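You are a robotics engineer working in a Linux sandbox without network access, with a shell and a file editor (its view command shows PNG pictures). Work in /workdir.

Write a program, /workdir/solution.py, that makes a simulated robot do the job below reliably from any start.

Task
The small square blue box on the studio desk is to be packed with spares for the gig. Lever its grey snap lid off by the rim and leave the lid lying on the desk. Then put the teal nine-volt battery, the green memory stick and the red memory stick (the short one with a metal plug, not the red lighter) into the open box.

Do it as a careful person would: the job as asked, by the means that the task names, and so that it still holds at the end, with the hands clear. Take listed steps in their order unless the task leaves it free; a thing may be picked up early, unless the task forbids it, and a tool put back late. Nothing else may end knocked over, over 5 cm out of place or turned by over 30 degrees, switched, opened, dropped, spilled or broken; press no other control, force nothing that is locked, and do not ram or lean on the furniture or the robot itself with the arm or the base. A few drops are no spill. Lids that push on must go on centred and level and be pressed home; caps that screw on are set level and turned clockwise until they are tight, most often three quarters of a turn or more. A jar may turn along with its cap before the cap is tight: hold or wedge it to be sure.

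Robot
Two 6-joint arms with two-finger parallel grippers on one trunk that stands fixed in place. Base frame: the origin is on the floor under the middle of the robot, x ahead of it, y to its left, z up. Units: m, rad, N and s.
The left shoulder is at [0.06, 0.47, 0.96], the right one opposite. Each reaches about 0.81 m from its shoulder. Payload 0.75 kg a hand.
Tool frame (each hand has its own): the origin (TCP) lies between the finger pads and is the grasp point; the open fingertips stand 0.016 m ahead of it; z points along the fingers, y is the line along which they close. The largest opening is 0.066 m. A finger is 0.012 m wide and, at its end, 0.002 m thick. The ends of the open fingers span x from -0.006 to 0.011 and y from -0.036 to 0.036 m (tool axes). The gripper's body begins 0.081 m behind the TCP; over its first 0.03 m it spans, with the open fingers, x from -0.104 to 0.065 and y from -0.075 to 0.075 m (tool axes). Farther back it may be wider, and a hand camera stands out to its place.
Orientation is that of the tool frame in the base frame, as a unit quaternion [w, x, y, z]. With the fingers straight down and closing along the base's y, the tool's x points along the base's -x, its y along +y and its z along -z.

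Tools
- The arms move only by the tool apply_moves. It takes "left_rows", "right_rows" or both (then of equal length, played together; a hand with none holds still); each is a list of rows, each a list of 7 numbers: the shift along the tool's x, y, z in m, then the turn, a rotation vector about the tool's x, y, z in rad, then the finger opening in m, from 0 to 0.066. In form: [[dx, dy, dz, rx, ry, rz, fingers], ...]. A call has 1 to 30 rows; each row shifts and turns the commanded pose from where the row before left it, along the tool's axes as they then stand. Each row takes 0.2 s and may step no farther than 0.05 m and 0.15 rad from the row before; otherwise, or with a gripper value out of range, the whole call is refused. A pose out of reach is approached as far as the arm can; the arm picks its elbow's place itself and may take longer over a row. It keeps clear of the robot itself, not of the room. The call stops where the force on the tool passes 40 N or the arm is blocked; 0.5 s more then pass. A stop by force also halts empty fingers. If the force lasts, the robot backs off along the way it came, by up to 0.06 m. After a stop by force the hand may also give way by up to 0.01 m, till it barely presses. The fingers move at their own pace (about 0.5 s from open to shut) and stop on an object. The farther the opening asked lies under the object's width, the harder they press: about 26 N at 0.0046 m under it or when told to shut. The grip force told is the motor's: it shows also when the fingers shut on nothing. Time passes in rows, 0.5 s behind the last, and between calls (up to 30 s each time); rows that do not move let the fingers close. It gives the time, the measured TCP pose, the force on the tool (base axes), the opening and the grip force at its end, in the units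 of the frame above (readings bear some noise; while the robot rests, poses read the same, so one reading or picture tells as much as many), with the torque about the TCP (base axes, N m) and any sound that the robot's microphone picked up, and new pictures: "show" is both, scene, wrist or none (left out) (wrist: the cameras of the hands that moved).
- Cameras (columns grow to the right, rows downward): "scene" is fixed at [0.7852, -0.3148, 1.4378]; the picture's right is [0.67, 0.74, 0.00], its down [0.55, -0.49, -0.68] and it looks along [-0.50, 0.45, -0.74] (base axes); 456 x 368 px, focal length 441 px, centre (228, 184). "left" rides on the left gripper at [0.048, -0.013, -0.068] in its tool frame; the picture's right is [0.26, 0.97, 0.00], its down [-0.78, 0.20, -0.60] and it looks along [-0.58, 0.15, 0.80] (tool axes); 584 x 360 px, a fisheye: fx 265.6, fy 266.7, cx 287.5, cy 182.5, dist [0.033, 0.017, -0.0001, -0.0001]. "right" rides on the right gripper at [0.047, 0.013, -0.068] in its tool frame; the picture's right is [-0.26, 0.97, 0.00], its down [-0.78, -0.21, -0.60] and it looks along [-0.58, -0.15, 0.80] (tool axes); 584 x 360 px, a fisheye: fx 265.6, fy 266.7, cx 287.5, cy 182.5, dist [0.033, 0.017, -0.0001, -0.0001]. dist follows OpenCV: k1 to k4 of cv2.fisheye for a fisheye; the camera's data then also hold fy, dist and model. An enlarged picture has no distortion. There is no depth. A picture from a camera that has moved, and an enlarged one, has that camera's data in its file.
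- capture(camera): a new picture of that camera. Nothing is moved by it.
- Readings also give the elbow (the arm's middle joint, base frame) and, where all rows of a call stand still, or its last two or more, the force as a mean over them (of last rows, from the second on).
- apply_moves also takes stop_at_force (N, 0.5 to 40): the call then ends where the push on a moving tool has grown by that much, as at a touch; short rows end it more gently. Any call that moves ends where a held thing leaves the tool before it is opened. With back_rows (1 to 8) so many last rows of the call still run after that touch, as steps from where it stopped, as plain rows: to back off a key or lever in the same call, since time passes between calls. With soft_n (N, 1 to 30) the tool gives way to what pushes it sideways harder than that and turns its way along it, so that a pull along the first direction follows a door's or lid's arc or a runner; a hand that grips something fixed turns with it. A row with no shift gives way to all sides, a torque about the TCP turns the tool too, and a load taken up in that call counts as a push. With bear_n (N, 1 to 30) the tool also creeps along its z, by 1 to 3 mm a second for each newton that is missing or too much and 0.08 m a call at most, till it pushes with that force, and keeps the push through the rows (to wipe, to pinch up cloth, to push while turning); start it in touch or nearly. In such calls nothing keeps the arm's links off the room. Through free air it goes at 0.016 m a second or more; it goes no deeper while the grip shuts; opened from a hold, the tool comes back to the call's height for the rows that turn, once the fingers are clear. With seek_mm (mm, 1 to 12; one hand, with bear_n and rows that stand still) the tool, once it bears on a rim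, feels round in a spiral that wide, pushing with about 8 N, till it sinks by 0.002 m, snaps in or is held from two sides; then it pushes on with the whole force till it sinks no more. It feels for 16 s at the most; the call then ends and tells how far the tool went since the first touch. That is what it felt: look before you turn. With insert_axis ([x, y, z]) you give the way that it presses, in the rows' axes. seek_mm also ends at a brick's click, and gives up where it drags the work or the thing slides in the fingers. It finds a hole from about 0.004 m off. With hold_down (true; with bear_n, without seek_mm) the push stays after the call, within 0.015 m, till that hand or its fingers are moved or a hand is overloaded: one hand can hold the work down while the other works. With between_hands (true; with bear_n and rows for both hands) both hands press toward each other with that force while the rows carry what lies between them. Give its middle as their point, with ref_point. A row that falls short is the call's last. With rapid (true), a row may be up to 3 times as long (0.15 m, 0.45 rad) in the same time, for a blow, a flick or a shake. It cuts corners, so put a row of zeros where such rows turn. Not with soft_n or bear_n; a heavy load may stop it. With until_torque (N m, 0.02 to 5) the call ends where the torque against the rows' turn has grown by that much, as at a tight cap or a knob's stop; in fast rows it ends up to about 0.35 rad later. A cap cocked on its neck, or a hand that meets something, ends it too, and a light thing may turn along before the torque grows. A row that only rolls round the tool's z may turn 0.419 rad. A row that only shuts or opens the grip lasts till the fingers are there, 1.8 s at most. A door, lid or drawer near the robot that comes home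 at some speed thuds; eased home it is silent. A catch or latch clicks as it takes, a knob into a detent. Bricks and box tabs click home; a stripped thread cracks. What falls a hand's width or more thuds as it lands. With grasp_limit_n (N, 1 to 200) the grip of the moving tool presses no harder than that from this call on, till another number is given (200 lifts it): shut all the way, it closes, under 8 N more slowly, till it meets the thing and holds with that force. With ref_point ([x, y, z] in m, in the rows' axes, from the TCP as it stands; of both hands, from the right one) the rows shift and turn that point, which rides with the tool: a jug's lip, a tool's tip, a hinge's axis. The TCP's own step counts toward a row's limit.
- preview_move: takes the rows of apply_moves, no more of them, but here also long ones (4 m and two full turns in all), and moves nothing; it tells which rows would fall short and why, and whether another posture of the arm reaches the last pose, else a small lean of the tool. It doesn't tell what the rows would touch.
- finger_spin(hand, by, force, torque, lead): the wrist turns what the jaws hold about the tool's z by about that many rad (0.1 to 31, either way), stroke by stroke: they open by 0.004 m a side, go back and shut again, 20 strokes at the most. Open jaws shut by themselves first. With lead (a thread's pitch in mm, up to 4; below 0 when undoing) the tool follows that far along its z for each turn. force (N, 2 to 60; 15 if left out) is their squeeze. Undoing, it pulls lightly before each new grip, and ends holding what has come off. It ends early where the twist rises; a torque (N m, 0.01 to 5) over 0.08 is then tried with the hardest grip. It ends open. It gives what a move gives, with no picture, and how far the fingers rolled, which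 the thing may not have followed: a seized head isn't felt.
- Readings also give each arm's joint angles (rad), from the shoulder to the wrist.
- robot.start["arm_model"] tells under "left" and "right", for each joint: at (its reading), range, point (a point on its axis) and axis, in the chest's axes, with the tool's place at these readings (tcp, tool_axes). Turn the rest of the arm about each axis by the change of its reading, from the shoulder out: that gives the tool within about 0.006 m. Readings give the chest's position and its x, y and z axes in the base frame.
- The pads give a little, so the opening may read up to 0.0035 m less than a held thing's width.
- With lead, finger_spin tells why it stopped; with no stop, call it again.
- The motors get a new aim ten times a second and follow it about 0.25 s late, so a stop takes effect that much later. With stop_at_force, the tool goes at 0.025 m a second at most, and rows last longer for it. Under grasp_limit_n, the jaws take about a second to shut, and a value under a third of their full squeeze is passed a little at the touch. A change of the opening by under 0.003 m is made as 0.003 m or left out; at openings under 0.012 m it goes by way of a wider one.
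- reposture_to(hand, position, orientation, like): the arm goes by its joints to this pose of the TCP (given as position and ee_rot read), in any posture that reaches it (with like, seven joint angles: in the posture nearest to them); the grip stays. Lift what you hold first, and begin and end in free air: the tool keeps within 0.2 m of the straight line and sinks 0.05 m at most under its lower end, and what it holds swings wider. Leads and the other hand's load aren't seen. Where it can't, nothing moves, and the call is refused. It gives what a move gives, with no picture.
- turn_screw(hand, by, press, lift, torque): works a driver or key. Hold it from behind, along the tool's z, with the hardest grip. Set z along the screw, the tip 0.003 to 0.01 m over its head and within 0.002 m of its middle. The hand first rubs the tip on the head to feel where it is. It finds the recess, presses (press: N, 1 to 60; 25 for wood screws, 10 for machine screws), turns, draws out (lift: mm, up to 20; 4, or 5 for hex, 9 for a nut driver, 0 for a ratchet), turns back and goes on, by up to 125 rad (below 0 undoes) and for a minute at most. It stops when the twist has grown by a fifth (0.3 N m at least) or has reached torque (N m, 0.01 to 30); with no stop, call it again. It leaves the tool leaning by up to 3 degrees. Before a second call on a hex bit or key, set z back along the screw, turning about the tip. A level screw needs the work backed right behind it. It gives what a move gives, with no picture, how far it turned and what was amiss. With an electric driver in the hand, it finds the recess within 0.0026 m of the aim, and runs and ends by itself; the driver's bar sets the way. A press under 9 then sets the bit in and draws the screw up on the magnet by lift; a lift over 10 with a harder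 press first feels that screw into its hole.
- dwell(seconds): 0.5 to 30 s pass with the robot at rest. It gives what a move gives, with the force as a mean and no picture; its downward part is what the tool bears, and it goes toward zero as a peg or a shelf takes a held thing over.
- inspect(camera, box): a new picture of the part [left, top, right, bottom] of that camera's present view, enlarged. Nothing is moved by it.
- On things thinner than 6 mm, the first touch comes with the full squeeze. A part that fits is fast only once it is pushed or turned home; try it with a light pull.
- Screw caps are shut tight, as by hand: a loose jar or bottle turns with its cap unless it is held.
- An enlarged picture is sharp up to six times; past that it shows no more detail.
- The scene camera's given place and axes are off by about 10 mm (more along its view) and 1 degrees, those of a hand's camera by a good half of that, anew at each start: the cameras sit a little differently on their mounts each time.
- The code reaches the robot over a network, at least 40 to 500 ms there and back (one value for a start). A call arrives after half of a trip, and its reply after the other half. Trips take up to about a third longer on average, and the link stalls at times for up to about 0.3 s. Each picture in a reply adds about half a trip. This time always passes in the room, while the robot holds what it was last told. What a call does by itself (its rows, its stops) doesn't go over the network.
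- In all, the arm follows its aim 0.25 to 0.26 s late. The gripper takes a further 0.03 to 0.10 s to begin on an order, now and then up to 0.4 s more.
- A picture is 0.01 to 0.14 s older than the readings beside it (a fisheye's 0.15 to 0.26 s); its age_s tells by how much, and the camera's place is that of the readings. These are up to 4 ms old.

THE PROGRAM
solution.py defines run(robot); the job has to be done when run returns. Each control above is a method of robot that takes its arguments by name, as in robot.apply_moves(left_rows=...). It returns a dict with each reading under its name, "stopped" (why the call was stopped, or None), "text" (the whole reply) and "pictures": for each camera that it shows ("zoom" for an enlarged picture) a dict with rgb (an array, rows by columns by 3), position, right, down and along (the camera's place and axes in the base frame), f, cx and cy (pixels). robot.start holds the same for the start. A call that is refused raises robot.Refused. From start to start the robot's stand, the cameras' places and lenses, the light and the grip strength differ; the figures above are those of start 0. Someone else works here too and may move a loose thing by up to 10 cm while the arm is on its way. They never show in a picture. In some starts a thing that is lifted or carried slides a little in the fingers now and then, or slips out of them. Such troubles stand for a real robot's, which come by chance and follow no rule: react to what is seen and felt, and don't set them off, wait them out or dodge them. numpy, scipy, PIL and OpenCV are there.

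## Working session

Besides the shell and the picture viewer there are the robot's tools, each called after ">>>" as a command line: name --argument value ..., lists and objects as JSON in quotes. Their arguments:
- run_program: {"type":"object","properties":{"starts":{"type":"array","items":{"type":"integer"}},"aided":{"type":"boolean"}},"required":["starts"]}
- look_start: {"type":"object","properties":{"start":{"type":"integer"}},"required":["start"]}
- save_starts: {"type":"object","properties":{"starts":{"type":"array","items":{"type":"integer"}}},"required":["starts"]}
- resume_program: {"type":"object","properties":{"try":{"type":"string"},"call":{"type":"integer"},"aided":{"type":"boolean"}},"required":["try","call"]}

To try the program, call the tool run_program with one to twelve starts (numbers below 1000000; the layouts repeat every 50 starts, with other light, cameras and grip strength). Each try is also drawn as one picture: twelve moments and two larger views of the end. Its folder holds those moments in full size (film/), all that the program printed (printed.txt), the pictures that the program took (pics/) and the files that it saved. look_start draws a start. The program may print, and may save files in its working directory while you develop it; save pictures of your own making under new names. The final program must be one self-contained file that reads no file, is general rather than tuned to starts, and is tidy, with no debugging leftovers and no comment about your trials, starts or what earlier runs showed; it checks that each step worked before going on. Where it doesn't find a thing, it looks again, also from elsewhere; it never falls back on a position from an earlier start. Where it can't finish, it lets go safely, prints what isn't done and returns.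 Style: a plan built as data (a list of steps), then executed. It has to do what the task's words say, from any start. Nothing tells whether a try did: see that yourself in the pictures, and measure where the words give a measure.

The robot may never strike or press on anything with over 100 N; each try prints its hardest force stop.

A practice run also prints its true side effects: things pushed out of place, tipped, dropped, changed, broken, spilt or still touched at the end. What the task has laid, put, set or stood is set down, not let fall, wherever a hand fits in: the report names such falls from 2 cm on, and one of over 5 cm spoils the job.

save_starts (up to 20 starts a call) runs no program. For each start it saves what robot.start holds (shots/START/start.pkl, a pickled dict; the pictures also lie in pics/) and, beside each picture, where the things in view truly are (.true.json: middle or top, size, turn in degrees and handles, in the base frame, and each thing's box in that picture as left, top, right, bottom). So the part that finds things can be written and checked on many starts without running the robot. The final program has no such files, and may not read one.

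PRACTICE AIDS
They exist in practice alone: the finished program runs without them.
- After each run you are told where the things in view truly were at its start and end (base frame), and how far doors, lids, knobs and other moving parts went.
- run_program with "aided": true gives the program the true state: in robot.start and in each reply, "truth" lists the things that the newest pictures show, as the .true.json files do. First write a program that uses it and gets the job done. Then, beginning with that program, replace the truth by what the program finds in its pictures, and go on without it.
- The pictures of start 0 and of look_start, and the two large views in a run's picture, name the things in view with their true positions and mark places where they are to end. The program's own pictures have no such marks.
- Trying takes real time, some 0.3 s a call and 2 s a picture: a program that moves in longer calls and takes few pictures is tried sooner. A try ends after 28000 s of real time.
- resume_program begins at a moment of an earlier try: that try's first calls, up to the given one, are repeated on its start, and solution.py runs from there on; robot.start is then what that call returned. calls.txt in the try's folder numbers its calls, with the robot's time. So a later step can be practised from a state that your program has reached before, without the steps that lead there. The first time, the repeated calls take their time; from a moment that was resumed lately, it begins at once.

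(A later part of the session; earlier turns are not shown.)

```bash
cd /workdir; wc -l src/*; head -75 runs/025_start5/trace.txt | cut -c1-200; ls runs/025_start5 | head -50 | tr '\n' ' '
```

```text
  442 src/a_vision.py
  617 src/b_robot.py
 1059 total
[1]       TRUE box [440, 80, 771] y-90 t0 | battery [480, -140, 792] y-90 t0 | stick [426, -80, 787] y-90 t0 | stick [516, -70, 787] y-90 t0 | box lid [440, 80, 803] y-90 t0
[1]    l [ 311.7  167.5 1089. ] lag[-0.9  1.1 -1.8] w60.1 f0 F[ -8.  10. -11.] r [ 335.4 -112.  1043.9] lag[-0.5 -0.5 -4.1] w60.1 f0 F[-7. -9. -9.] 
[2]    l [ 295.8  164.  1089.6] lag[ 3.2 -2.4 -6.2] w45.0 f0 F[ 13. -15.   8.] r [ 318.5 -110.  1043.8] lag[ 2.6  1.5 -9.2] w45.0 f0 F[14. 18.  6.] 
[3]    l [ 276.8  163.9 1094.6] lag[ 4.2 -2.5 -6.2] w25.1 f0 F[ 12. -15.   7.] r [ 299.1 -110.7 1049.8] lag[ 3.2  0.8 -8.2] w25.1 f0 F[14. 18.  8.] 
[3]    mount [-10.5   2.2   6.4] 0.93
[3]    mount [-5.1 -1.9 -7.9] 0.93
[3] == survey left
[4]       v004_001_SHUT_BOX wide e0.99 c0.96 s1.00 at[434.   68.3 732.4] yaw0.1 lean1.2 d[-11.  -13.7 -17.6]
[4]       v004_002_OPEN_BOX wide e0.66 c0.08 s1.00 at[445.9  81.8 771.3] yaw0.7 lean1.7 d[-13.1  -0.2  21.3]
[5]    r [ 297.2 -298.9  985.5] lag[ 0.4  1.9 -2.5] w25.1 f0 F[12. 10.  3.] 
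[6]    l [369.6  72.9 956.3] lag[-1.1  2.5  2.1] w49.9 f0 F[-11.  17.  -3.] 
[6]       v006_003_SHUT_BOX wide e0.97 c0.90 s1.00 at[448.6  79.6 751.8] yaw-89.5 lean2.0 d[-3.4  4.6  1.8]
[6]       v006_004_OPEN_BOX wide e0.43 c0.13 s1.00 at[434.1  77.  790.7] yaw0.0 lean2.6 d[52.1 23.  40.7]
[7]    l [361.3 102.6 942.5] lag[ -1.3  -2.1 -10.8] w60.1 f0 F[ 12. -17.   1.] 
[7]       v007_005_SHUT_BOX near e0.97 c0.97 s1.00 at[441.5  80.8 749.7] yaw-89.1 lean0.2 d[-0.2  3.6  0.5]
[8]       v008_006_SHUT_BOX near e0.99 c0.96 s1.00 at[433.8  68.1 732.1] yaw-89.9 lean1.2 d[ -7.9 -12.  -17.7]
[8] == close_in 
[9]    l [444.2 167.4 890.1] lag[-0.1 -1.5  4.7] w45.0 f0 F[-4.  0.  5.] r [445.3  -4.8 889.4] lag[-0.6 -2.1  4.4] w18.0 f0 F[-14. -13.   3.] 
[9]       v009_008_SHUT_BOX near e0.98 c0.96 s1.00 at[426.8  76.3 747. ] yaw-90.9 lean2.8 d[-14.9  -3.8  -2.8]
[9]       v009_009_SHUT_BOX near e0.80 c0.92 s0.94 at[447.2  84.7 756.3] yaw-93.7 lean3.3 d[5.5 4.6 6.5]
[10]    l [435.7 145.5 837.7] lag[-1.8  1.2  3.5] w45.0 f0 F[-14.   7.   6.] r [452.2  13.2 851.6] lag[ 0.3 -1.7  3.8] w18.0 f0 F[-14. -13.   5.] 
[10]       v010_010_SHUT_BOX near e0.95 c0.86 s0.94 at[432.7  77.1 745.9] yaw-91.7 lean0.7 d[-1.1  0.9 -0.5]
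[10]       v010_011_SHUT_BOX near e0.79 c0.92 s0.85 at[451.3  76.2 752.7] yaw-93.6 lean0.6 d[-1.5 -3.1 -0.4]
[11]    l [437.6 125.2 816.1] lag[-1.9  0.5  2.6] w45.0 f0 F[-13.   8.   7.] r [451.5  25.9 831.1] lag[ 0.4 -1.2  4.6] w18.0 f0 F[-14. -13.   6.] 
[11]       v011_012_SHUT_BOX near e0.95 c0.78 s0.88 at[433.8  76.3 746.2] yaw-91.3 lean0.5 d[ 0.3 -0.1 -0.2]
[11]       v011_013_SHUT_BOX near e0.77 c0.89 s0.76 at[452.1  77.3 753. ] yaw-93.7 lean0.4 d[ 0.1  0.4 -0.2]
[12]    l [437.5 116.6 811.1] lag[-1.3  1.   3.3] w45.0 f0 F[-10.   8.   6.] r [452.6  33.1 821.9] lag[1.7 0.4 8.7] w18.3 f1 F[-14. -14.   8.] 
[12]       v012_014_SHUT_BOX near e0.91 c0.82 s0.80 at[433.5  76.1 746.9] yaw-91.4 lean0.1 d[0.2 0.  0.6]
[12]       v012_015_SHUT_BOX near e0.76 c0.88 s0.74 at[451.5  78.8 753.5] yaw-93.7 lean0.1 d[-0.   1.2  0.4]
[12] == spring_snap 
[13]       TRUE box [440, 81, 771] y-90 t0 | battery [480, -140, 792] y-90 t0 | stick [426, -80, 787] y-90 t0 | stick [516, -70, 787] y-90 t0 | box lid [440, 81, 803] y-90 t0
[13]    l [436.7 114.1 810.8] lag[-0.9  0.5  3. ] w45.0 f0 F[-10.   6.   6.] r [452.6  33.7 821.6] lag[ 3.1 -1.1  8.4] w18.3 f1 F[-12. -14.   8.] 
[14]    l [437.4 114.2 810.3] lag[0.7 2.6 2.5] w45.3 f1 F[-9.  8.  7.] r [452.6  34.1 821.8] lag[ 4.4 -2.8  8.6] w18.3 f0 F[-12. -14.   7.] 
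[15]    l [438.3 113.9 810. ] lag[2.8 4.2 2.2] w45.3 f1 F[-5.  9.  4.] r [452.6  34.9 821.6] lag[ 5.7 -4.1  8.4] w18.3 f1 F[-12. -17.   8.] 
[16]       TRUE box [443, 83, 771] y-90 t0 | battery [480, -140, 792] y-90 t0 | stick [426, -80, 787] y-90 t0 | stick [516, -70, 787] y-90 t0 | box lid [443, 83, 803] y-90 t0
[16]    l [440.5 114.9 808.8] lag[6.4 7.2 1. ] w45.3 f0 F[0. 3. 4.] r [456.1  34.8 823.5] lag[10.5 -6.3 10.3] w15.5 f5 F[ -7. -10.   4.] 
[17]       TRUE box [440, 74, 771] y-90 t0 | battery [480, -140, 792] y-90 t0 | stick [426, -80, 787] y-90 t0 | stick [516, -70, 787] y-90 t0 | box lid [437, 88, 804] y-90 t1
[17]    STOP stopped in row 1 (right hand): the held thing left the tool; the commanded pose is now the measured one
[17]    l [435.2 107.  809.6] lag[0. 0. 0.] w45.0 f0 F[0] r [447.7  42.  821.9] lag[0. 0. 0.] w18.3 f1 F[0] 
[17] == recover
[18]    l [435.2 107.1 809.6] lag[0.  0.1 0. ] w45.0 f0 F[ 1. -1.  0.] 
[19]       TRUE box [441, 94, 771] y-90 t0 | battery [480, -140, 792] y-90 t0 | stick [426, -80, 787] y-90 t0 | stick [516, -70, 787] y-90 t0 | box lid [437, 91, 827] y-90 t52
[19]    l [434.7 109.3 865.3] lag[ -0.5   2.3 -12.3] w45.0 f0 F[ 10.  -5. -10.] 
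[20]       TRUE box [441, 94, 771] y-90 t0 | battery [480, -140, 792] y-90 t0 | stick [426, -80, 787] y-90 t0 | stick [516, -70, 787] y-90 t0 | box lid [437, 91, 827] y-89 t53
[20]    r [449.2  41.4 823.3] lag[ 1.5 -0.6  1.4] w40.0 f0 F[3. 3. 2.] 
[21]    r [446.1  37.9 855.2] lag[ -1.6  -4.1 -22.4] w40.0 f0 F[-1. -1. -9.] 
[21] == survey left
[22]       TRUE box [441, 94, 771] y-90 t0 | battery [480, -140, 792] y-90 t0 | stick [426, -80, 787] y-90 t0 | stick [516, -70, 787] y-90 t0 | box lid [437, 91, 827] y-89 t54
[22]    r [447.   38.4 883.7] lag[ -0.7  -3.6 -22.2] w40.0 f0 F[-1. -2. -9.] 
[23]       TRUE box [441, 94, 771] y-90 t0 | battery [480, -140, 792] y-90 t0 | stick [426, -80, 787] y-90 t0 | stick [516, -70, 787] y-90 t0 | box lid [437, 92, 828] y-89 t54
[23]    r [ 302.4 -295.3 1014.7] lag[ 1.7  1.1 -1.1] w40.0 f0 F[11. 11.  2.] 
[24]       TRUE box [443, 96, 771] y-91 t0 | battery [480, -140, 792] y-90 t0 | stick [426, -80, 787] y-90 t0 | stick [516, -70, 787] y-90 t0 | box lid [447, 89, 803] y179 t176
[24]    l [432.2 110.1 871.5] lag[ -3.    3.1 -16.1] w45.0 f0 F[-3.  1. -9.] 
[25]       TRUE box [443, 96, 771] y-91 t0 | battery [480, -140, 792] y-90 t0 | stick [426, -80, 787] y-90 t0 | stick [516, -70, 787] y-90 t0 | box lid [447, 88, 803] y179 t180
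[25]    l [374.2 107.9 979.6] lag[-0.   2.2  3.7] w60.1 f0 F[-12.  17.  -6.] 
[25]       v025_016_SHUT_BOX near e0.74 c0.94 s1.00 at[456.5  89.5 749.1] yaw-88.8 lean1.7 d[ 5.1 10.6 -4.4]
[26]       v026_017_SHUT_BOX near e0.73 c0.94 s1.00 at[444.   95.4 746. ] yaw-93.8 lean5.3 d[-16.1  11.7  -4.9]
[26] == close_in 
[27]    l [462.1 167.3 891.4] lag[ 1.1 -1.   6.6] w45.0 f0 F[-2. -1.  5.] r [464.4  -0.8 890.3] lag[ 1.2 -2.7  4.2] w18.0 f0 F[-15. -12.   4.] 
[27]       v027_019_SHUT_BOX near e0.73 c0.98 s0.98 at[443.3  80.7 747. ] yaw-91.7 lean2.3 d[-16.8  -3.1  -4. ]
[27]       v027_020_SHUT_BOX near e0.74 c0.89 s1.00 at[450.7  99.1 752.6] yaw-93.3 lean6.1 d[-9.4 15.4  1.7]
[28]    l [447.2 152.1 838.4] lag[ 3.2 -1.3  8.1] w45.0 f0 F[2. 1. 5.] r [460.9  24.2 847.9] lag[ 1.5 -0.9  7.7] w18.0 f0 F[-11. -10.   5.] 
[28]       v028_021_SHUT_BOX near e0.71 c0.95 s0.97 at[437.3  82.5 743.3] yaw-93.3 lean1.9 d[-3.1 -3.3 -1.1]
[28]       v028_022_SHUT_BOX near e0.78 c0.94 s0.88 at[461.6  95.6 744.5] yaw-93.4 lean1.9 d[-0.1  6.6 -0.7]
[29]    l [441.8 134.2 809.6] lag[-1.   0.4  4.6] w45.0 f0 F[-13.   7.   6.] r [458.8  39.9 817.9] lag[ 0.  -1.7  6.2] w18.0 f0 F[-14. -14.   7.] 
[29]       v029_023_SHUT_BOX near e0.61 c0.75 s0.86 at[441.   84.8 743.1] yaw-92.9 lean2.1 d[0.5 1.7 0.5]
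[29]       v029_024_SHUT_BOX wide e0.50 c0.94 s0.99 at[440.2  44.  704.1] yaw-2.9 lean2.0 d[  9.2 -38.  -38.1]
[29]       v029_025_OPEN_BOX wide e0.47 c0.63 s0.88 at[437.5  76.9 711.9] yaw-2.3 lean2.9 d[ 34.5 -12.1 -30.3]
[29]       v029_026_SHUT_BOX near e0.69 c0.90 s0.73 at[460.7  91.9 744.8] yaw-94.1 lean1.6 d[-0.  -0.3  2.6]
[30]       TRUE box [444, 93, 771] y-91 t0 | battery [480, -140, 792] y-90 t0 | stick [426, -80, 787] y-90 t0 | stick [516, -70, 787] y-90 t0 | box lid [450, 95, 803] y179 t180
[30]    l [447.6 125.2 808.2] lag[1.9 3.  4. ] w45.3 f1 F[-10.   8.   5.] r [462.3  47.  814.9] lag[ 3.6 -2.  10.5] w18.0 f0 F[-14. -16.   8.] 
[30]       v030_027_SHUT_BOX near e0.60 c0.80 s0.84 at[443.3  87.3 745. ] yaw-93.6 lean2.0 d[3.3 4.7 0.3]
[30]       v030_028_SHUT_BOX wide e0.45 c0.87 s0.87 at[442.9  82.7 734.6] yaw-3.6 lean1.1 d[  4.9  -6.3 -11.3]
[30]       v030_029_OPEN_BOX wide e0.33 c0.53 s0.91 at[430.5  86.  741.7] yaw-2.5 lean3.3 d[13.5 -3.  -4.2]
[30]       v030_030_SHUT_BOX near e0.72 c0.93 s0.74 at[457.5  90.  750.4] yaw-93.7 lean2.7 d[-1.9 -3.4  4.5]
bare008.png bare026.png calls.txt film film.png pics printed.txt solution.py trace.txt v004_001_SHUT_BOX.jpg v004_001_SHUT_BOX.pkl v004_002_OPEN_BOX.jpg v004_002_OPEN_BOX.pkl v006_003_SHUT_BOX.jpg v006_003_SHUT_BOX.pkl v006_004_OPEN_BOX.jpg v006_004_OPEN_BOX.pkl v007_005_SHUT_BOX.jpg v007_005_SHUT_BOX.pkl v008_006_SHUT_BOX.jpg v008_006_SHUT_BOX.pkl v009_008_SHUT_BOX.jpg v009_008_SHUT_BOX.pkl v009_009_SHUT_BOX.jpg v009_009_SHUT_BOX.pkl v010_010_SHUT_BOX.jpg v010_010_SHUT_BOX.pkl v010_011_SHUT_BOX.jpg v010_011_SHUT_BOX.pkl v011_012_SHUT_BOX.jpg v011_012_SHUT_BOX.pkl v011_013_SHUT_BOX.jpg v011_013_SHUT_BOX.pkl v012_014_SHUT_BOX.jpg v012_014_SHUT_BOX.pkl v012_015_SHUT_BOX.jpg v012_015_SHUT_BOX.pkl v025_016_SHUT_BOX.jpg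 v025_016_SHUT_BOX.pkl v026_017_SHUT_BOX.jpg v026_017_SHUT_BOX.pkl v027_019_SHUT_BOX.jpg v027_019_SHUT_BOX.pkl v027_020_SHUT_BOX.jpg v027_020_SHUT_BOX.pkl v028_021_SHUT_BOX.jpg v028_021_SHUT_BOX.pkl v028_022_SHUT_BOX.jpg v028_022_SHUT_BOX.pkl v029_023_SHUT_BOX.jpg 
```

```bash
cd /workdir && ls && cat build.sh && cat src/a_vision.py
```

```text
__pycache__
build.sh
dev
pics
runs
shots
solution.py
src
start0
viz
#!/bin/bash
cd /workdir; cat src/a_vision.py src/b_robot.py > solution.py; [ "$1" = clean ] || cat dev/hook.py >> solution.py; python3 -m py_compile solution.py && wc -l solution.py
"""Lever the lid off the blue box, lay it on the desk and pack the spares into the box.

Things are found by fitting block models to the pictures. Each hand works from what its own
camera sees, close to the target, since the joint readings alone are not exact enough.
"""
from collections import namedtuple

import cv2
import numpy as np
from scipy.optimize import least_squares
from scipy.spatial.transform import Rotation

# ---------------------------------------------------------------- geometry

UP = np.array([0.0, 0.0, 1.0])


def unit(v):
    v = np.asarray(v, float)
    return v / (np.linalg.norm(v, axis=-1, keepdims=True) + 1e-12)


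def ramp(x, zero, one):
    return np.clip((x - zero) / (one - zero), 0, 1)


def turn(rotvec):
    return Rotation.from_rotvec(rotvec).as_matrix()


def yawed(degrees):
    return turn(np.radians(degrees) * UP)


def pose(rotation=None, position=(0, 0, 0)):
    T = np.eye(4)
    T[:3, :3] = np.eye(3) if rotation is None else rotation
    T[:3, 3] = position
    return T


def inverse(T):
    return pose(T[:3, :3].T, -T[:3, :3].T @ T[:3, 3])


def carry(T, points):
    return np.asarray(points) @ T[:3, :3].T + T[:3, 3]


def shifted(T, by):
    return pose(T[:3, :3], T[:3, 3] + by)


def nudged(T, x):
    """T shifted by x[:3] and turned about its own origin by the rotation vector x[3:]."""
    return pose(turn(x[3:]) @ T[:3, :3], T[:3, 3] + x[:3])


def heading(T):
    return np.degrees(np.arctan2(T[1, 0], T[0, 0]))


def lean(T):
    return np.degrees(np.arccos(np.clip(T[2, 2], -1, 1)))


def upright(T):
    return pose(yawed(heading(T)), T[:3, 3])


def apart(A, B):
    return np.linalg.norm(A[:3, 3] - B[:3, 3])


def wrapped(degrees, period=360):
    return (degrees + period / 2) % period - period / 2


def grid(*axes):
    return np.stack(np.meshgrid(*axes, indexing="ij"), -1)


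def cuboid(low, high):
    """A convex solid as (normals, offsets) of its bounding planes."""
    return np.vstack([np.eye(3), -np.eye(3)]), np.r_[high, -np.asarray(low, float)]


def moved_solid(T, solid):
    normals = solid[0] @ T[:3, :3].T
    return normals, solid[1] + normals @ T[:3, 3]


def ray_hits(eye, rays, solid):
    normals, offsets = solid
    rate = rays @ normals.T
    t = (offsets - normals @ eye) / np.where(abs(rate) < 1e-9, 1e-9, rate)
    return np.where(rate < 0, t, 0).max(-1) < np.where(rate >= 0, t, np.inf).min(-1)


# ---------------------------------------------------------------- the things

# How well a pixel suits a colour, from log(R/G), log(G/B) and its brightness.
COLOURS = {
    "teal": lambda a, b, v: ramp(a, 0.3, -0.2) * ramp(abs(b), 0.25, 0.12) * ramp(v, 20, 45),
    "green": lambda a, b, v: ramp(a, 0.25, -0.05) * ramp(b, 0.12, 0.3),
    "red": lambda a, b, v: ramp(a, 0.45, 1.35) * ramp(abs(b), 0.45, 0.25) * ramp(v, 15, 30),
    "metal": lambda a, b, v: ramp(abs(a - 0.2), 0.75, 0.4) * ramp(b, 0.25, 0.1),
    "grey": lambda a, b, v: ramp(abs(a - 0.42), 0.5, 0.25) * ramp(abs(b - 0.15), 0.24, 0.1),
    "blue": lambda a, b, v: ramp(b + 0.25 * a, 0.02, -0.14) * ramp(v, 130, 90),
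}


class Shape:
    """Coloured blocks (low corner, high corner, colour; in mm) as points on their edges and faces.

    The origin is the middle of the underside. The first block gives the telling colour.
    """

    def __init__(self, *blocks, rounding=0.0):
        self.rounding = rounding / 1000
        self.colours = [colour for _, _, colour in blocks]
        self.blocks = [(np.array(low) / 1000, np.array(high) / 1000) for low, high, _ in blocks]
        self.size = np.max([b[1] for b in self.blocks], 0) - np.min([b[0] for b in self.blocks], 0)
        self.middle = self.size[2] / 2 * UP
        self.corners = np.vstack([grid(*zip(*block)).reshape(-1, 3) for block in self.blocks])
        spacing, axes, edges, faces = self.size[0] / 15, np.eye(3), [], []
        for k, (low, high) in enumerate(self.blocks):
            mid, half = (low + high) / 2, np.diag(high - low) / 2
            for i, j, m in ((0, 1, 2), (1, 2, 0), (2, 0, 1)):
                along = self._steps(2 * half[i, i] / spacing)
                for s, t in grid((-1, 1), (-1, 1)).reshape(-1, 2):
                    edges += [(k, mid + s * half[j] + t * half[m] + u * half[i], axes[i], s * axes[j], t * axes[m])
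                              for u in along]
                across = grid(self._steps(half[j, j] / spacing / 1.3), self._steps(half[m, m] / spacing / 1.3))
                faces += [(k, mid + s * half[i] + 0.9 * (u * half[j] + v * half[m]), s * axes[i])
                          for s in (-1, 1) for u, v in across.reshape(-1, 2)]
        edges = [e for e in edges if not self._covered(e[0], e[1])]
        faces = [f for f in faces if not self._covered(f[0], f[1])]
        _, self.edge, self.edge_way, self.edge_side_a, self.edge_side_b = map(np.array, zip(*edges))
        self.face_block, self.face, self.face_normal = map(np.array, zip(*faces))

    @staticmethod
    def _steps(count):
        count = int(round(count))
        return (2 * np.arange(count) + 1) / max(count, 1) - 1

    def _covered(self, own, point):
        return any(k != own and (point > low - 1e-5).all() and (point < high + 1e-5).all()
                   for k, (low, high) in enumerate(self.blocks))

    def solids(self, T, margin=0.0):
        return [moved_solid(T, cuboid(low - margin, high + margin)) for low, high in self.blocks]

    def edges_facing(self, eye):
        """Which edge points show from these eyes: outlines, and creases between faces in plain view."""
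        view = unit(eye[..., None, :] - self.edge)
        a, b = (view * self.edge_side_a).sum(-1), (view * self.edge_side_b).sum(-1)
        return (a * b < 0) | (np.minimum(a, b) > 0.25)

    def rounded_edges(self, eye):
        """Where the edge points appear from this eye, as the edges are not sharp."""
        diagonal = self.edge_side_a + self.edge_side_b
        tangent = unit(np.cross(self.edge_way, eye - self.edge))
        outward = (tangent * diagonal).sum(1, keepdims=True)
        return self.edge + self.rounding * (np.where(abs(outward) > 1, tangent * np.sign(outward), unit(diagonal))
                                            - diagonal)


def stick(colour):
    return Shape(((-26, -9, 0), (14, 9, 8), colour), ((14, -6, 1.7), (26, 6, 6.3), "metal"), rounding=1.5)


SHUT_BOX = Shape(((-35, -35, 0), (35, 35, 42), "blue"), ((-36, -36, 42), (36, 36, 64), "grey"))
OPEN_BOX = Shape(((-35, -35, 0), (35, 35, 42), "blue"), ((-33, -33, 42), (33, 33, 42.1), "blue"))
LID = Shape(((-36, -36, 0), (36, 36, 22), "grey"))
BATTERY = Shape(((-22.5, -13, 0), (22.5, 13, 17), "teal"))
BATTERY_ON_EDGE = Shape(((-22.5, -8.5, 0), (22.5, 8.5, 26), "teal"))
GREEN_STICK, RED_STICK = stick("green"), stick("red")

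# ---------------------------------------------------------------- the gripper

TIP_Z, TIP_BACK, TIP_FRONT = 0.016, -0.0025, 0.0078
TIP = np.array([(TIP_BACK + TIP_FRONT) / 2, 0, TIP_Z])
FLARE_FRONT, FLARE_BACK, FLARE_OUT, FLARE_IN = 0.198, 0.347, 0.436, 0.09


def finger_solids(opening, margin=0.0015):
    solids = []
    for s in (-1, 1):
        normals = np.array([[0, -s, -FLARE_IN], [0, s, FLARE_OUT], [1, 0, FLARE_FRONT],
                            [-1, 0, FLARE_BACK], [0, 0, 1]])
        offsets = np.array([-opening / 2, opening / 2 + 0.0005, TIP_FRONT, -TIP_BACK, 0])
        near, far = sorted([s * (opening / 2 + 0.002), s * (opening / 2 + 0.036)])
        solids += [(normals, offsets + normals[:, 2] * TIP_Z + margin),
                   cuboid([-0.03, near, -0.09], [0.022, far, -0.034])]
    return solids


def finger_outline(opening, eye):
    """Points and directions along those edges of the fingertips that the hand's camera sees."""
    lines = []
    for s in (-1, 1):
        front, back = (np.array([x, opening / 2 - 0.0001, TIP_Z]) for x in (TIP_FRONT, TIP_BACK))
        outer, inner = np.array([FLARE_FRONT, FLARE_OUT, -1]), np.array([-FLARE_BACK, FLARE_IN, -1])
        ridge = front + [0, 0.0003, 0]
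        own = [(ridge + 0.002 * outer, ridge + 0.025 * outer, 14)]
        if s * eye[1] < opening / 2 - 0.008:
            own += [(0.85 * front + 0.15 * back, 0.15 * front + 0.85 * back, 8),
                    (back + 0.002 * inner, back + 0.035 * inner, 14)]
        lines += [(p * [1, s, 1], q * [1, s, 1], n) for p, q, n in own]
    return (np.vstack([np.linspace(p, q, n) for p, q, n in lines]),
            np.vstack([np.tile(unit(q - p), (n, 1)) for p, q, n in lines]))


# ---------------------------------------------------------------- pictures

class View:
    """A picture, its lens, the camera's pose and a mask of what is not hidden in it."""

    def __init__(self, picture):
        rgb = np.asarray(picture["rgb"], np.float32)
        self.size = np.array(rgb.shape[1::-1])
        self.focal = np.array([picture["f"], picture.get("fy", picture["f"])], float)
        self.centre = np.array([picture["cx"], picture["cy"]], float)
        self.fisheye = np.array(picture["dist"], float) if picture.get("model") == "fisheye" else None
        u, _, v = np.linalg.svd(np.array([picture["right"], picture["down"], picture["along"]], float).T)
        self.pose = pose(u @ v, picture["position"])
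        self.tone = cv2.GaussianBlur(np.sqrt(rgb + 4), (0, 0), 0.7)
        smooth = cv2.GaussianBlur(rgb, (0, 0), 1.0)
        r, g, b = np.log(smooth + 8).transpose(2, 0, 1)
        self.hue = (r - g, g - b, smooth.mean(2))
        self.colour = {name: suits(*self.hue).astype(np.float32) for name, suits in COLOURS.items()}
        self.clear = np.zeros(rgb.shape[:2], np.float32)
        self.clear[3:-3, 3:-3] = 1
        if self.fisheye is not None:
            self.clear *= np.linalg.norm((self._pixels(1) - self.centre) / self.focal, axis=-1) < 1.13

    def _pixels(self, stride):
        return grid(*(np.arange((stride - 1) / 2, n, stride) for n in self.size)).transpose(1, 0, 2)

    def _bent(self, angle):
        return 1 + sum(k * angle ** (2 * i + 2) for i, k in enumerate(self.fisheye) if abs(k) > 1e-3)

    def hide(self, solids):
        """Masks out solids, given in the base frame."""
        rays = self.rays(self._pixels(2)) @ self.pose[:3, :3].T
        hidden = np.any([ray_hits(self.pose[:3, 3], rays, solid) for solid in solids], 0)
        self.clear *= 1 - cv2.resize(hidden.astype(np.uint8), tuple(self.size), interpolation=cv2.INTER_NEAREST)

    def project(self, points):
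        """Pixels of points given in the camera's frame."""
        if self.fisheye is None:
            return self.centre + self.focal * points[..., :2] / np.maximum(points[..., 2:], 1e-4)
        radius = np.hypot(points[..., :1], points[..., 1:2]) + 1e-12
        angle = np.arctan2(radius, points[..., 2:])
        return self.centre + self.focal * points[..., :2] * (angle * self._bent(angle) / radius)

    def pixels_of(self, points):
        """Pixels of points given in the base frame."""
        return self.project(carry(inverse(self.pose), points))

    def rays(self, pixels):
        q = (pixels - self.centre) / self.focal
        if self.fisheye is None:
            return unit(np.concatenate([q, np.ones_like(q[..., :1])], -1))
        angle = radius = np.linalg.norm(q, axis=-1, keepdims=True) + 1e-12
        for _ in range(6):
            angle = radius / self._bent(angle)
        return np.concatenate([q / radius * np.sin(angle), np.cos(angle)], -1)

    @staticmethod
    def sample(image, pixels):
        flat = np.asarray(pixels, np.float32).reshape(-1, 2)
        padded = np.concatenate([flat, np.zeros((-len(flat) % 1024, 2), np.float32)]).reshape(-1, 1024, 2)
        values = cv2.remap(image, padded, None, cv2.INTER_LINEAR, borderMode=cv2.BORDER_REPLICATE)
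        return values.reshape((-1,) + image.shape[2:])[:len(flat)].reshape(pixels.shape[:-1] + image.shape[2:])

    def edge_pixels(self, points, ways):
        """Pixels of edge points (camera's frame), and the edges' normals in the picture."""
        pixels = self.project(points)
        along = unit(self.project(points + 1e-4 * ways) - pixels)
        return pixels, along[..., ::-1] * [-1, 1]

    def step_across(self, pixels, normals, gap):
        a, b = self.sample(self.tone, pixels + gap * normals), self.sample(self.tone, pixels - gap * normals)
        return np.linalg.norm(a - b, axis=-1)

    def nearest_edges(self, pixels, normals, reach):
        """Where the likeliest edge lies along each normal, and how strong it is."""
        s = np.arange(-reach - 1.5, reach + 1.51, 0.5)
        line = pixels[:, None] + s[None, :, None] * normals[:, None]
        along = normals[:, None, ::-1] * [1, -1]
        profile = sum(self.sample(self.tone, line + side * along) for side in (-1.5, 0, 1.5)) / 3
        slope, s = np.linalg.norm(profile[:, 4:] - profile[:, :-4], axis=2), s[2:-2]
        peak = (slope[:, 1:-1] >= slope[:, :-2]) & (slope[:, 1:-1] >= slope[:, 2:])
        best = (peak * np.sqrt(slope[:, 1:-1]) * np.exp(-0.5 * (s[1:-1] / reach) ** 2)).argmax(1) + 1
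        before, at, after = (slope[np.arange(len(best)), best + k] for k in (-1, 0, 1))
        offset = s[best] + np.clip(0.25 * (before - after) / (before - 2 * at + after - 1e-9), -0.25, 0.25)
        return pixels + offset[:, None] * normals, at * peak.any(1)


def fit_mount(shots, nominal):
    """The camera's pose on the hand, from (view, opening) pairs that show the fingertips."""
    span = np.arange(-0.017, 0.0171, 0.001)
    offsets, rotation, score = grid(span, span, span[::2]).reshape(-1, 3), nominal[:3, :3], 0
    for view, opening in shots:
        points, ways = (a[::2] for a in finger_outline(opening, nominal[:3, 3]))
        pixels, normals = view.edge_pixels((points - nominal[:3, 3] - offsets[:, None]) @ rotation, ways @ rotation)
        score = score + np.sqrt(np.minimum(view.step_across(pixels, normals, 2.0), 5)).mean(1)
    x = np.r_[offsets[np.argmax(score)], 0, 0, 0]
    for reach in (5, 3, 2, 1.5):
        mount, matches, total = nudged(nominal, x), [], 0
        for view, opening in shots:
            points, ways = finger_outline(opening, mount[:3, 3])
            pixels, normals = view.edge_pixels(carry(inverse(mount), points), ways @ mount[:3, :3])
            found, strength = view.nearest_edges(pixels, normals, reach)
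            matches.append((view, *(a[strength > 0.5] for a in (points, found, normals))))
            total += len(points)

        def misses(x):
            back = inverse(nudged(nominal, x))
            return np.concatenate([((view.project(carry(back, p)) - q) * n).sum(1) for view, p, q, n in matches]
                                  + [40 * x[3:]])

        result = least_squares(misses, x, loss="cauchy", f_scale=reach / 4, x_scale=[1e-3] * 3 + [1e-2] * 3)
        x = result.x
    return nudged(nominal, x), (abs(result.fun[:-3]) < 0.7).sum() / total


# ---------------------------------------------------------------- finding things in a picture

Sighting = namedtuple("Sighting", "shape pose edges colour shown")
Spread = namedtuple("Spread", "side height tilt yaw")
CELL = 0.007
WORK_AREA = grid(np.arange(0.2, 0.75, CELL), np.arange(-0.45, 0.45, CELL), [0.0])[:, :, 0]


class Poses:
    """Many poses of one shape (rotations, and places of its middle), weighed against one view at once."""

    def __init__(self, view, shape, rotations, middles):
        self.view, self.shape = view, shape
        self.rotations, self.middles = view.pose[:3, :3].T @ rotations, carry(inverse(view.pose), middles)
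        self.eyes = shape.middle - (self.middles[:, None] @ self.rotations)[:, 0]

    def _turned(self, vectors):
        return vectors @ self.rotations.transpose(0, 2, 1)

    def _placed(self, points):
        return self._turned(points - self.shape.middle) + self.middles[:, None]

    def colour(self):
        """How well the faces' colours suit, and the share of the shape that is in sight."""
        view, shape = self.view, self.shape
        pixels = view.project(self._placed(shape.face))
        facing = np.maximum((unit(self.eyes[:, None] - shape.face) * shape.face_normal).sum(-1), 0)
        seen, colour = facing * view.sample(view.clear, pixels), 1.0
        for k, name in enumerate(shape.colours):
            own = shape.face_block == k
            suits = (seen[:, own] * view.sample(view.colour[name], pixels[:, own])).sum(1)
            colour = colour * ((suits + 0.1) / (seen[:, own].sum(1) + 0.2)) ** (0.3 if k else 1)
        return colour, seen.sum(1) / facing.sum(1)

    def edges(self, gap):
        """How much the picture changes across the shape's edges."""
        view, shape, some = self.view, self.shape, slice(None, None, 2)
        pixels, normals = view.edge_pixels(self._placed(shape.edge[some]), self._turned(shape.edge_way[some]))
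        seen = shape.edges_facing(self.eyes)[:, some] * view.sample(view.clear, pixels)
        steps = np.sqrt(np.minimum(view.step_across(pixels, normals, gap) / 4, 1))
        return (seen * steps).sum(1) / (seen.sum(1) + 3)


def anneal(view, shape, guess, spread, rng):
    """A rough pose near the guess, by drawing ever closer around the best poses so far."""
    middle = carry(guess, shape.middle)
    sight = middle - view.pose[:3, 3]
    sigma = np.array([spread.side, spread.side, spread.height, spread.tilt, spread.tilt, spread.yaw])
    ways = np.array([[1, 0, 0], [0, 1, 0], unit(sight) / max(abs(unit(sight)[2]), 0.4)])
    best = np.zeros((1, 6))
    for scale, count in ((1, 500), (0.5, 250), (0.3, 200), (0.15, 150), (0.08, 120)):
        x = np.vstack([best, best[rng.integers(len(best), size=count)] + scale * rng.normal(size=(count, 6))])
        d = x * sigma
        rotations = turn(d[:, 3:] * [1, 1, 0]) @ turn(d[:, 3:] * UP) @ guess[:3, :3]
        middles = middle + d[:, :3] @ ways
        gap = max(1.3, 0.6 * scale * spread.side * view.focal[0] / np.linalg.norm(sight))
        poses = Poses(view, shape, rotations, middles)
        colour, shown = poses.colour()
        merit = (poses.edges(gap) + 0.6 * colour) * shown ** 0.15 - 0.015 * (x[:, 2:5] ** 2).sum(1)
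        order = np.argsort(-merit)[:max(3, int(20 * scale))]
        best, top = x[order], order[0]
    return pose(rotations[top], middles[top] - rotations[top] @ shape.middle), merit[top]


def refine(view, shape, rough, level, spread):
    """Fits the shape's edges to the picture's; its tilt is held loosely to that of `level`."""
    centred, back = rough @ pose(None, shape.middle), inverse(view.pose)
    at = lambda x: nudged(centred, x) @ pose(None, -shape.middle)
    x, matched = np.zeros(6), np.zeros(1)
    for reach in (4, 2.5, 1.5):
        seen_as = back @ at(x)
        eye = inverse(seen_as)[:3, 3]
        points = shape.rounded_edges(eye)
        pixels, normals = view.edge_pixels(carry(seen_as, points), shape.edge_way @ seen_as[:3, :3].T)
        usable = shape.edges_facing(eye) & (view.sample(view.clear, pixels) > 0.99)
        if usable.sum() < 12:
            return Sighting(shape, rough, 0.0, 0.0, 0.0)
        points, normals = points[usable], normals[usable]
        found, strength = view.nearest_edges(pixels[usable], normals, reach)
        weight = ramp(strength, 0.25, 1.0)

        def misses(x):
            T = at(x)
            off = ((view.project(carry(back @ T, points)) - found) * normals).sum(1)
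            return np.r_[off * weight, 15 * x[:3], 1.2 * (T[:3, 2] - level[:3, 2]) / spread.tilt]

        result = least_squares(misses, x, loss="soft_l1", f_scale=reach / 6, x_scale=[1e-3] * 3 + [1e-2] * 3)
        x, matched = result.x, weight * (abs(result.fun[:-6]) < 0.9 * weight)
    T = at(x)
    colour, shown = Poses(view, shape, T[None, :3, :3], carry(T, shape.middle)[None]).colour()
    return Sighting(shape, T, matched.mean(), colour[0], shown[0])


def worth(sighting):
    return sighting.edges * sighting.colour * sighting.shown ** 0.15


def likely_places(view, shape, floor, count=6):
    """Poses on the level `floor` where a patch of the shape's colour and size stands out."""
    places = WORK_AREA + floor * UP
    colour, shown = Poses(view, shape, np.eye(3)[None], places.reshape(-1, 3) + shape.middle).colour()
    suits = (colour * ramp(shown, 0.1, 0.5)).reshape(places.shape[:2])
    response = suits * (suits - cv2.GaussianBlur(suits, (0, 0), shape.size[0] / 2 / CELL))
    window = np.ones((2 * int(shape.size[0] / 3 / CELL) + 1,) * 2, np.uint8)
    peaks = np.argwhere((response == cv2.dilate(response, window)) & (response > 0.01))
    peaks = peaks[np.argsort(-response[tuple(peaks.T)])][:count]
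    return [pose(None, places[i, j]) for i, j in peaks]


def best_sighting(view, shape, guesses, spread):
    rng = np.random.default_rng(0)
    rough = sorted(((*anneal(view, shape, guess, spread, rng), guess) for guess in guesses), key=lambda r: -r[1])
    return max((refine(view, shape, T, guess, spread) for T, _, guess in rough[:3]), key=worth, default=None)
```

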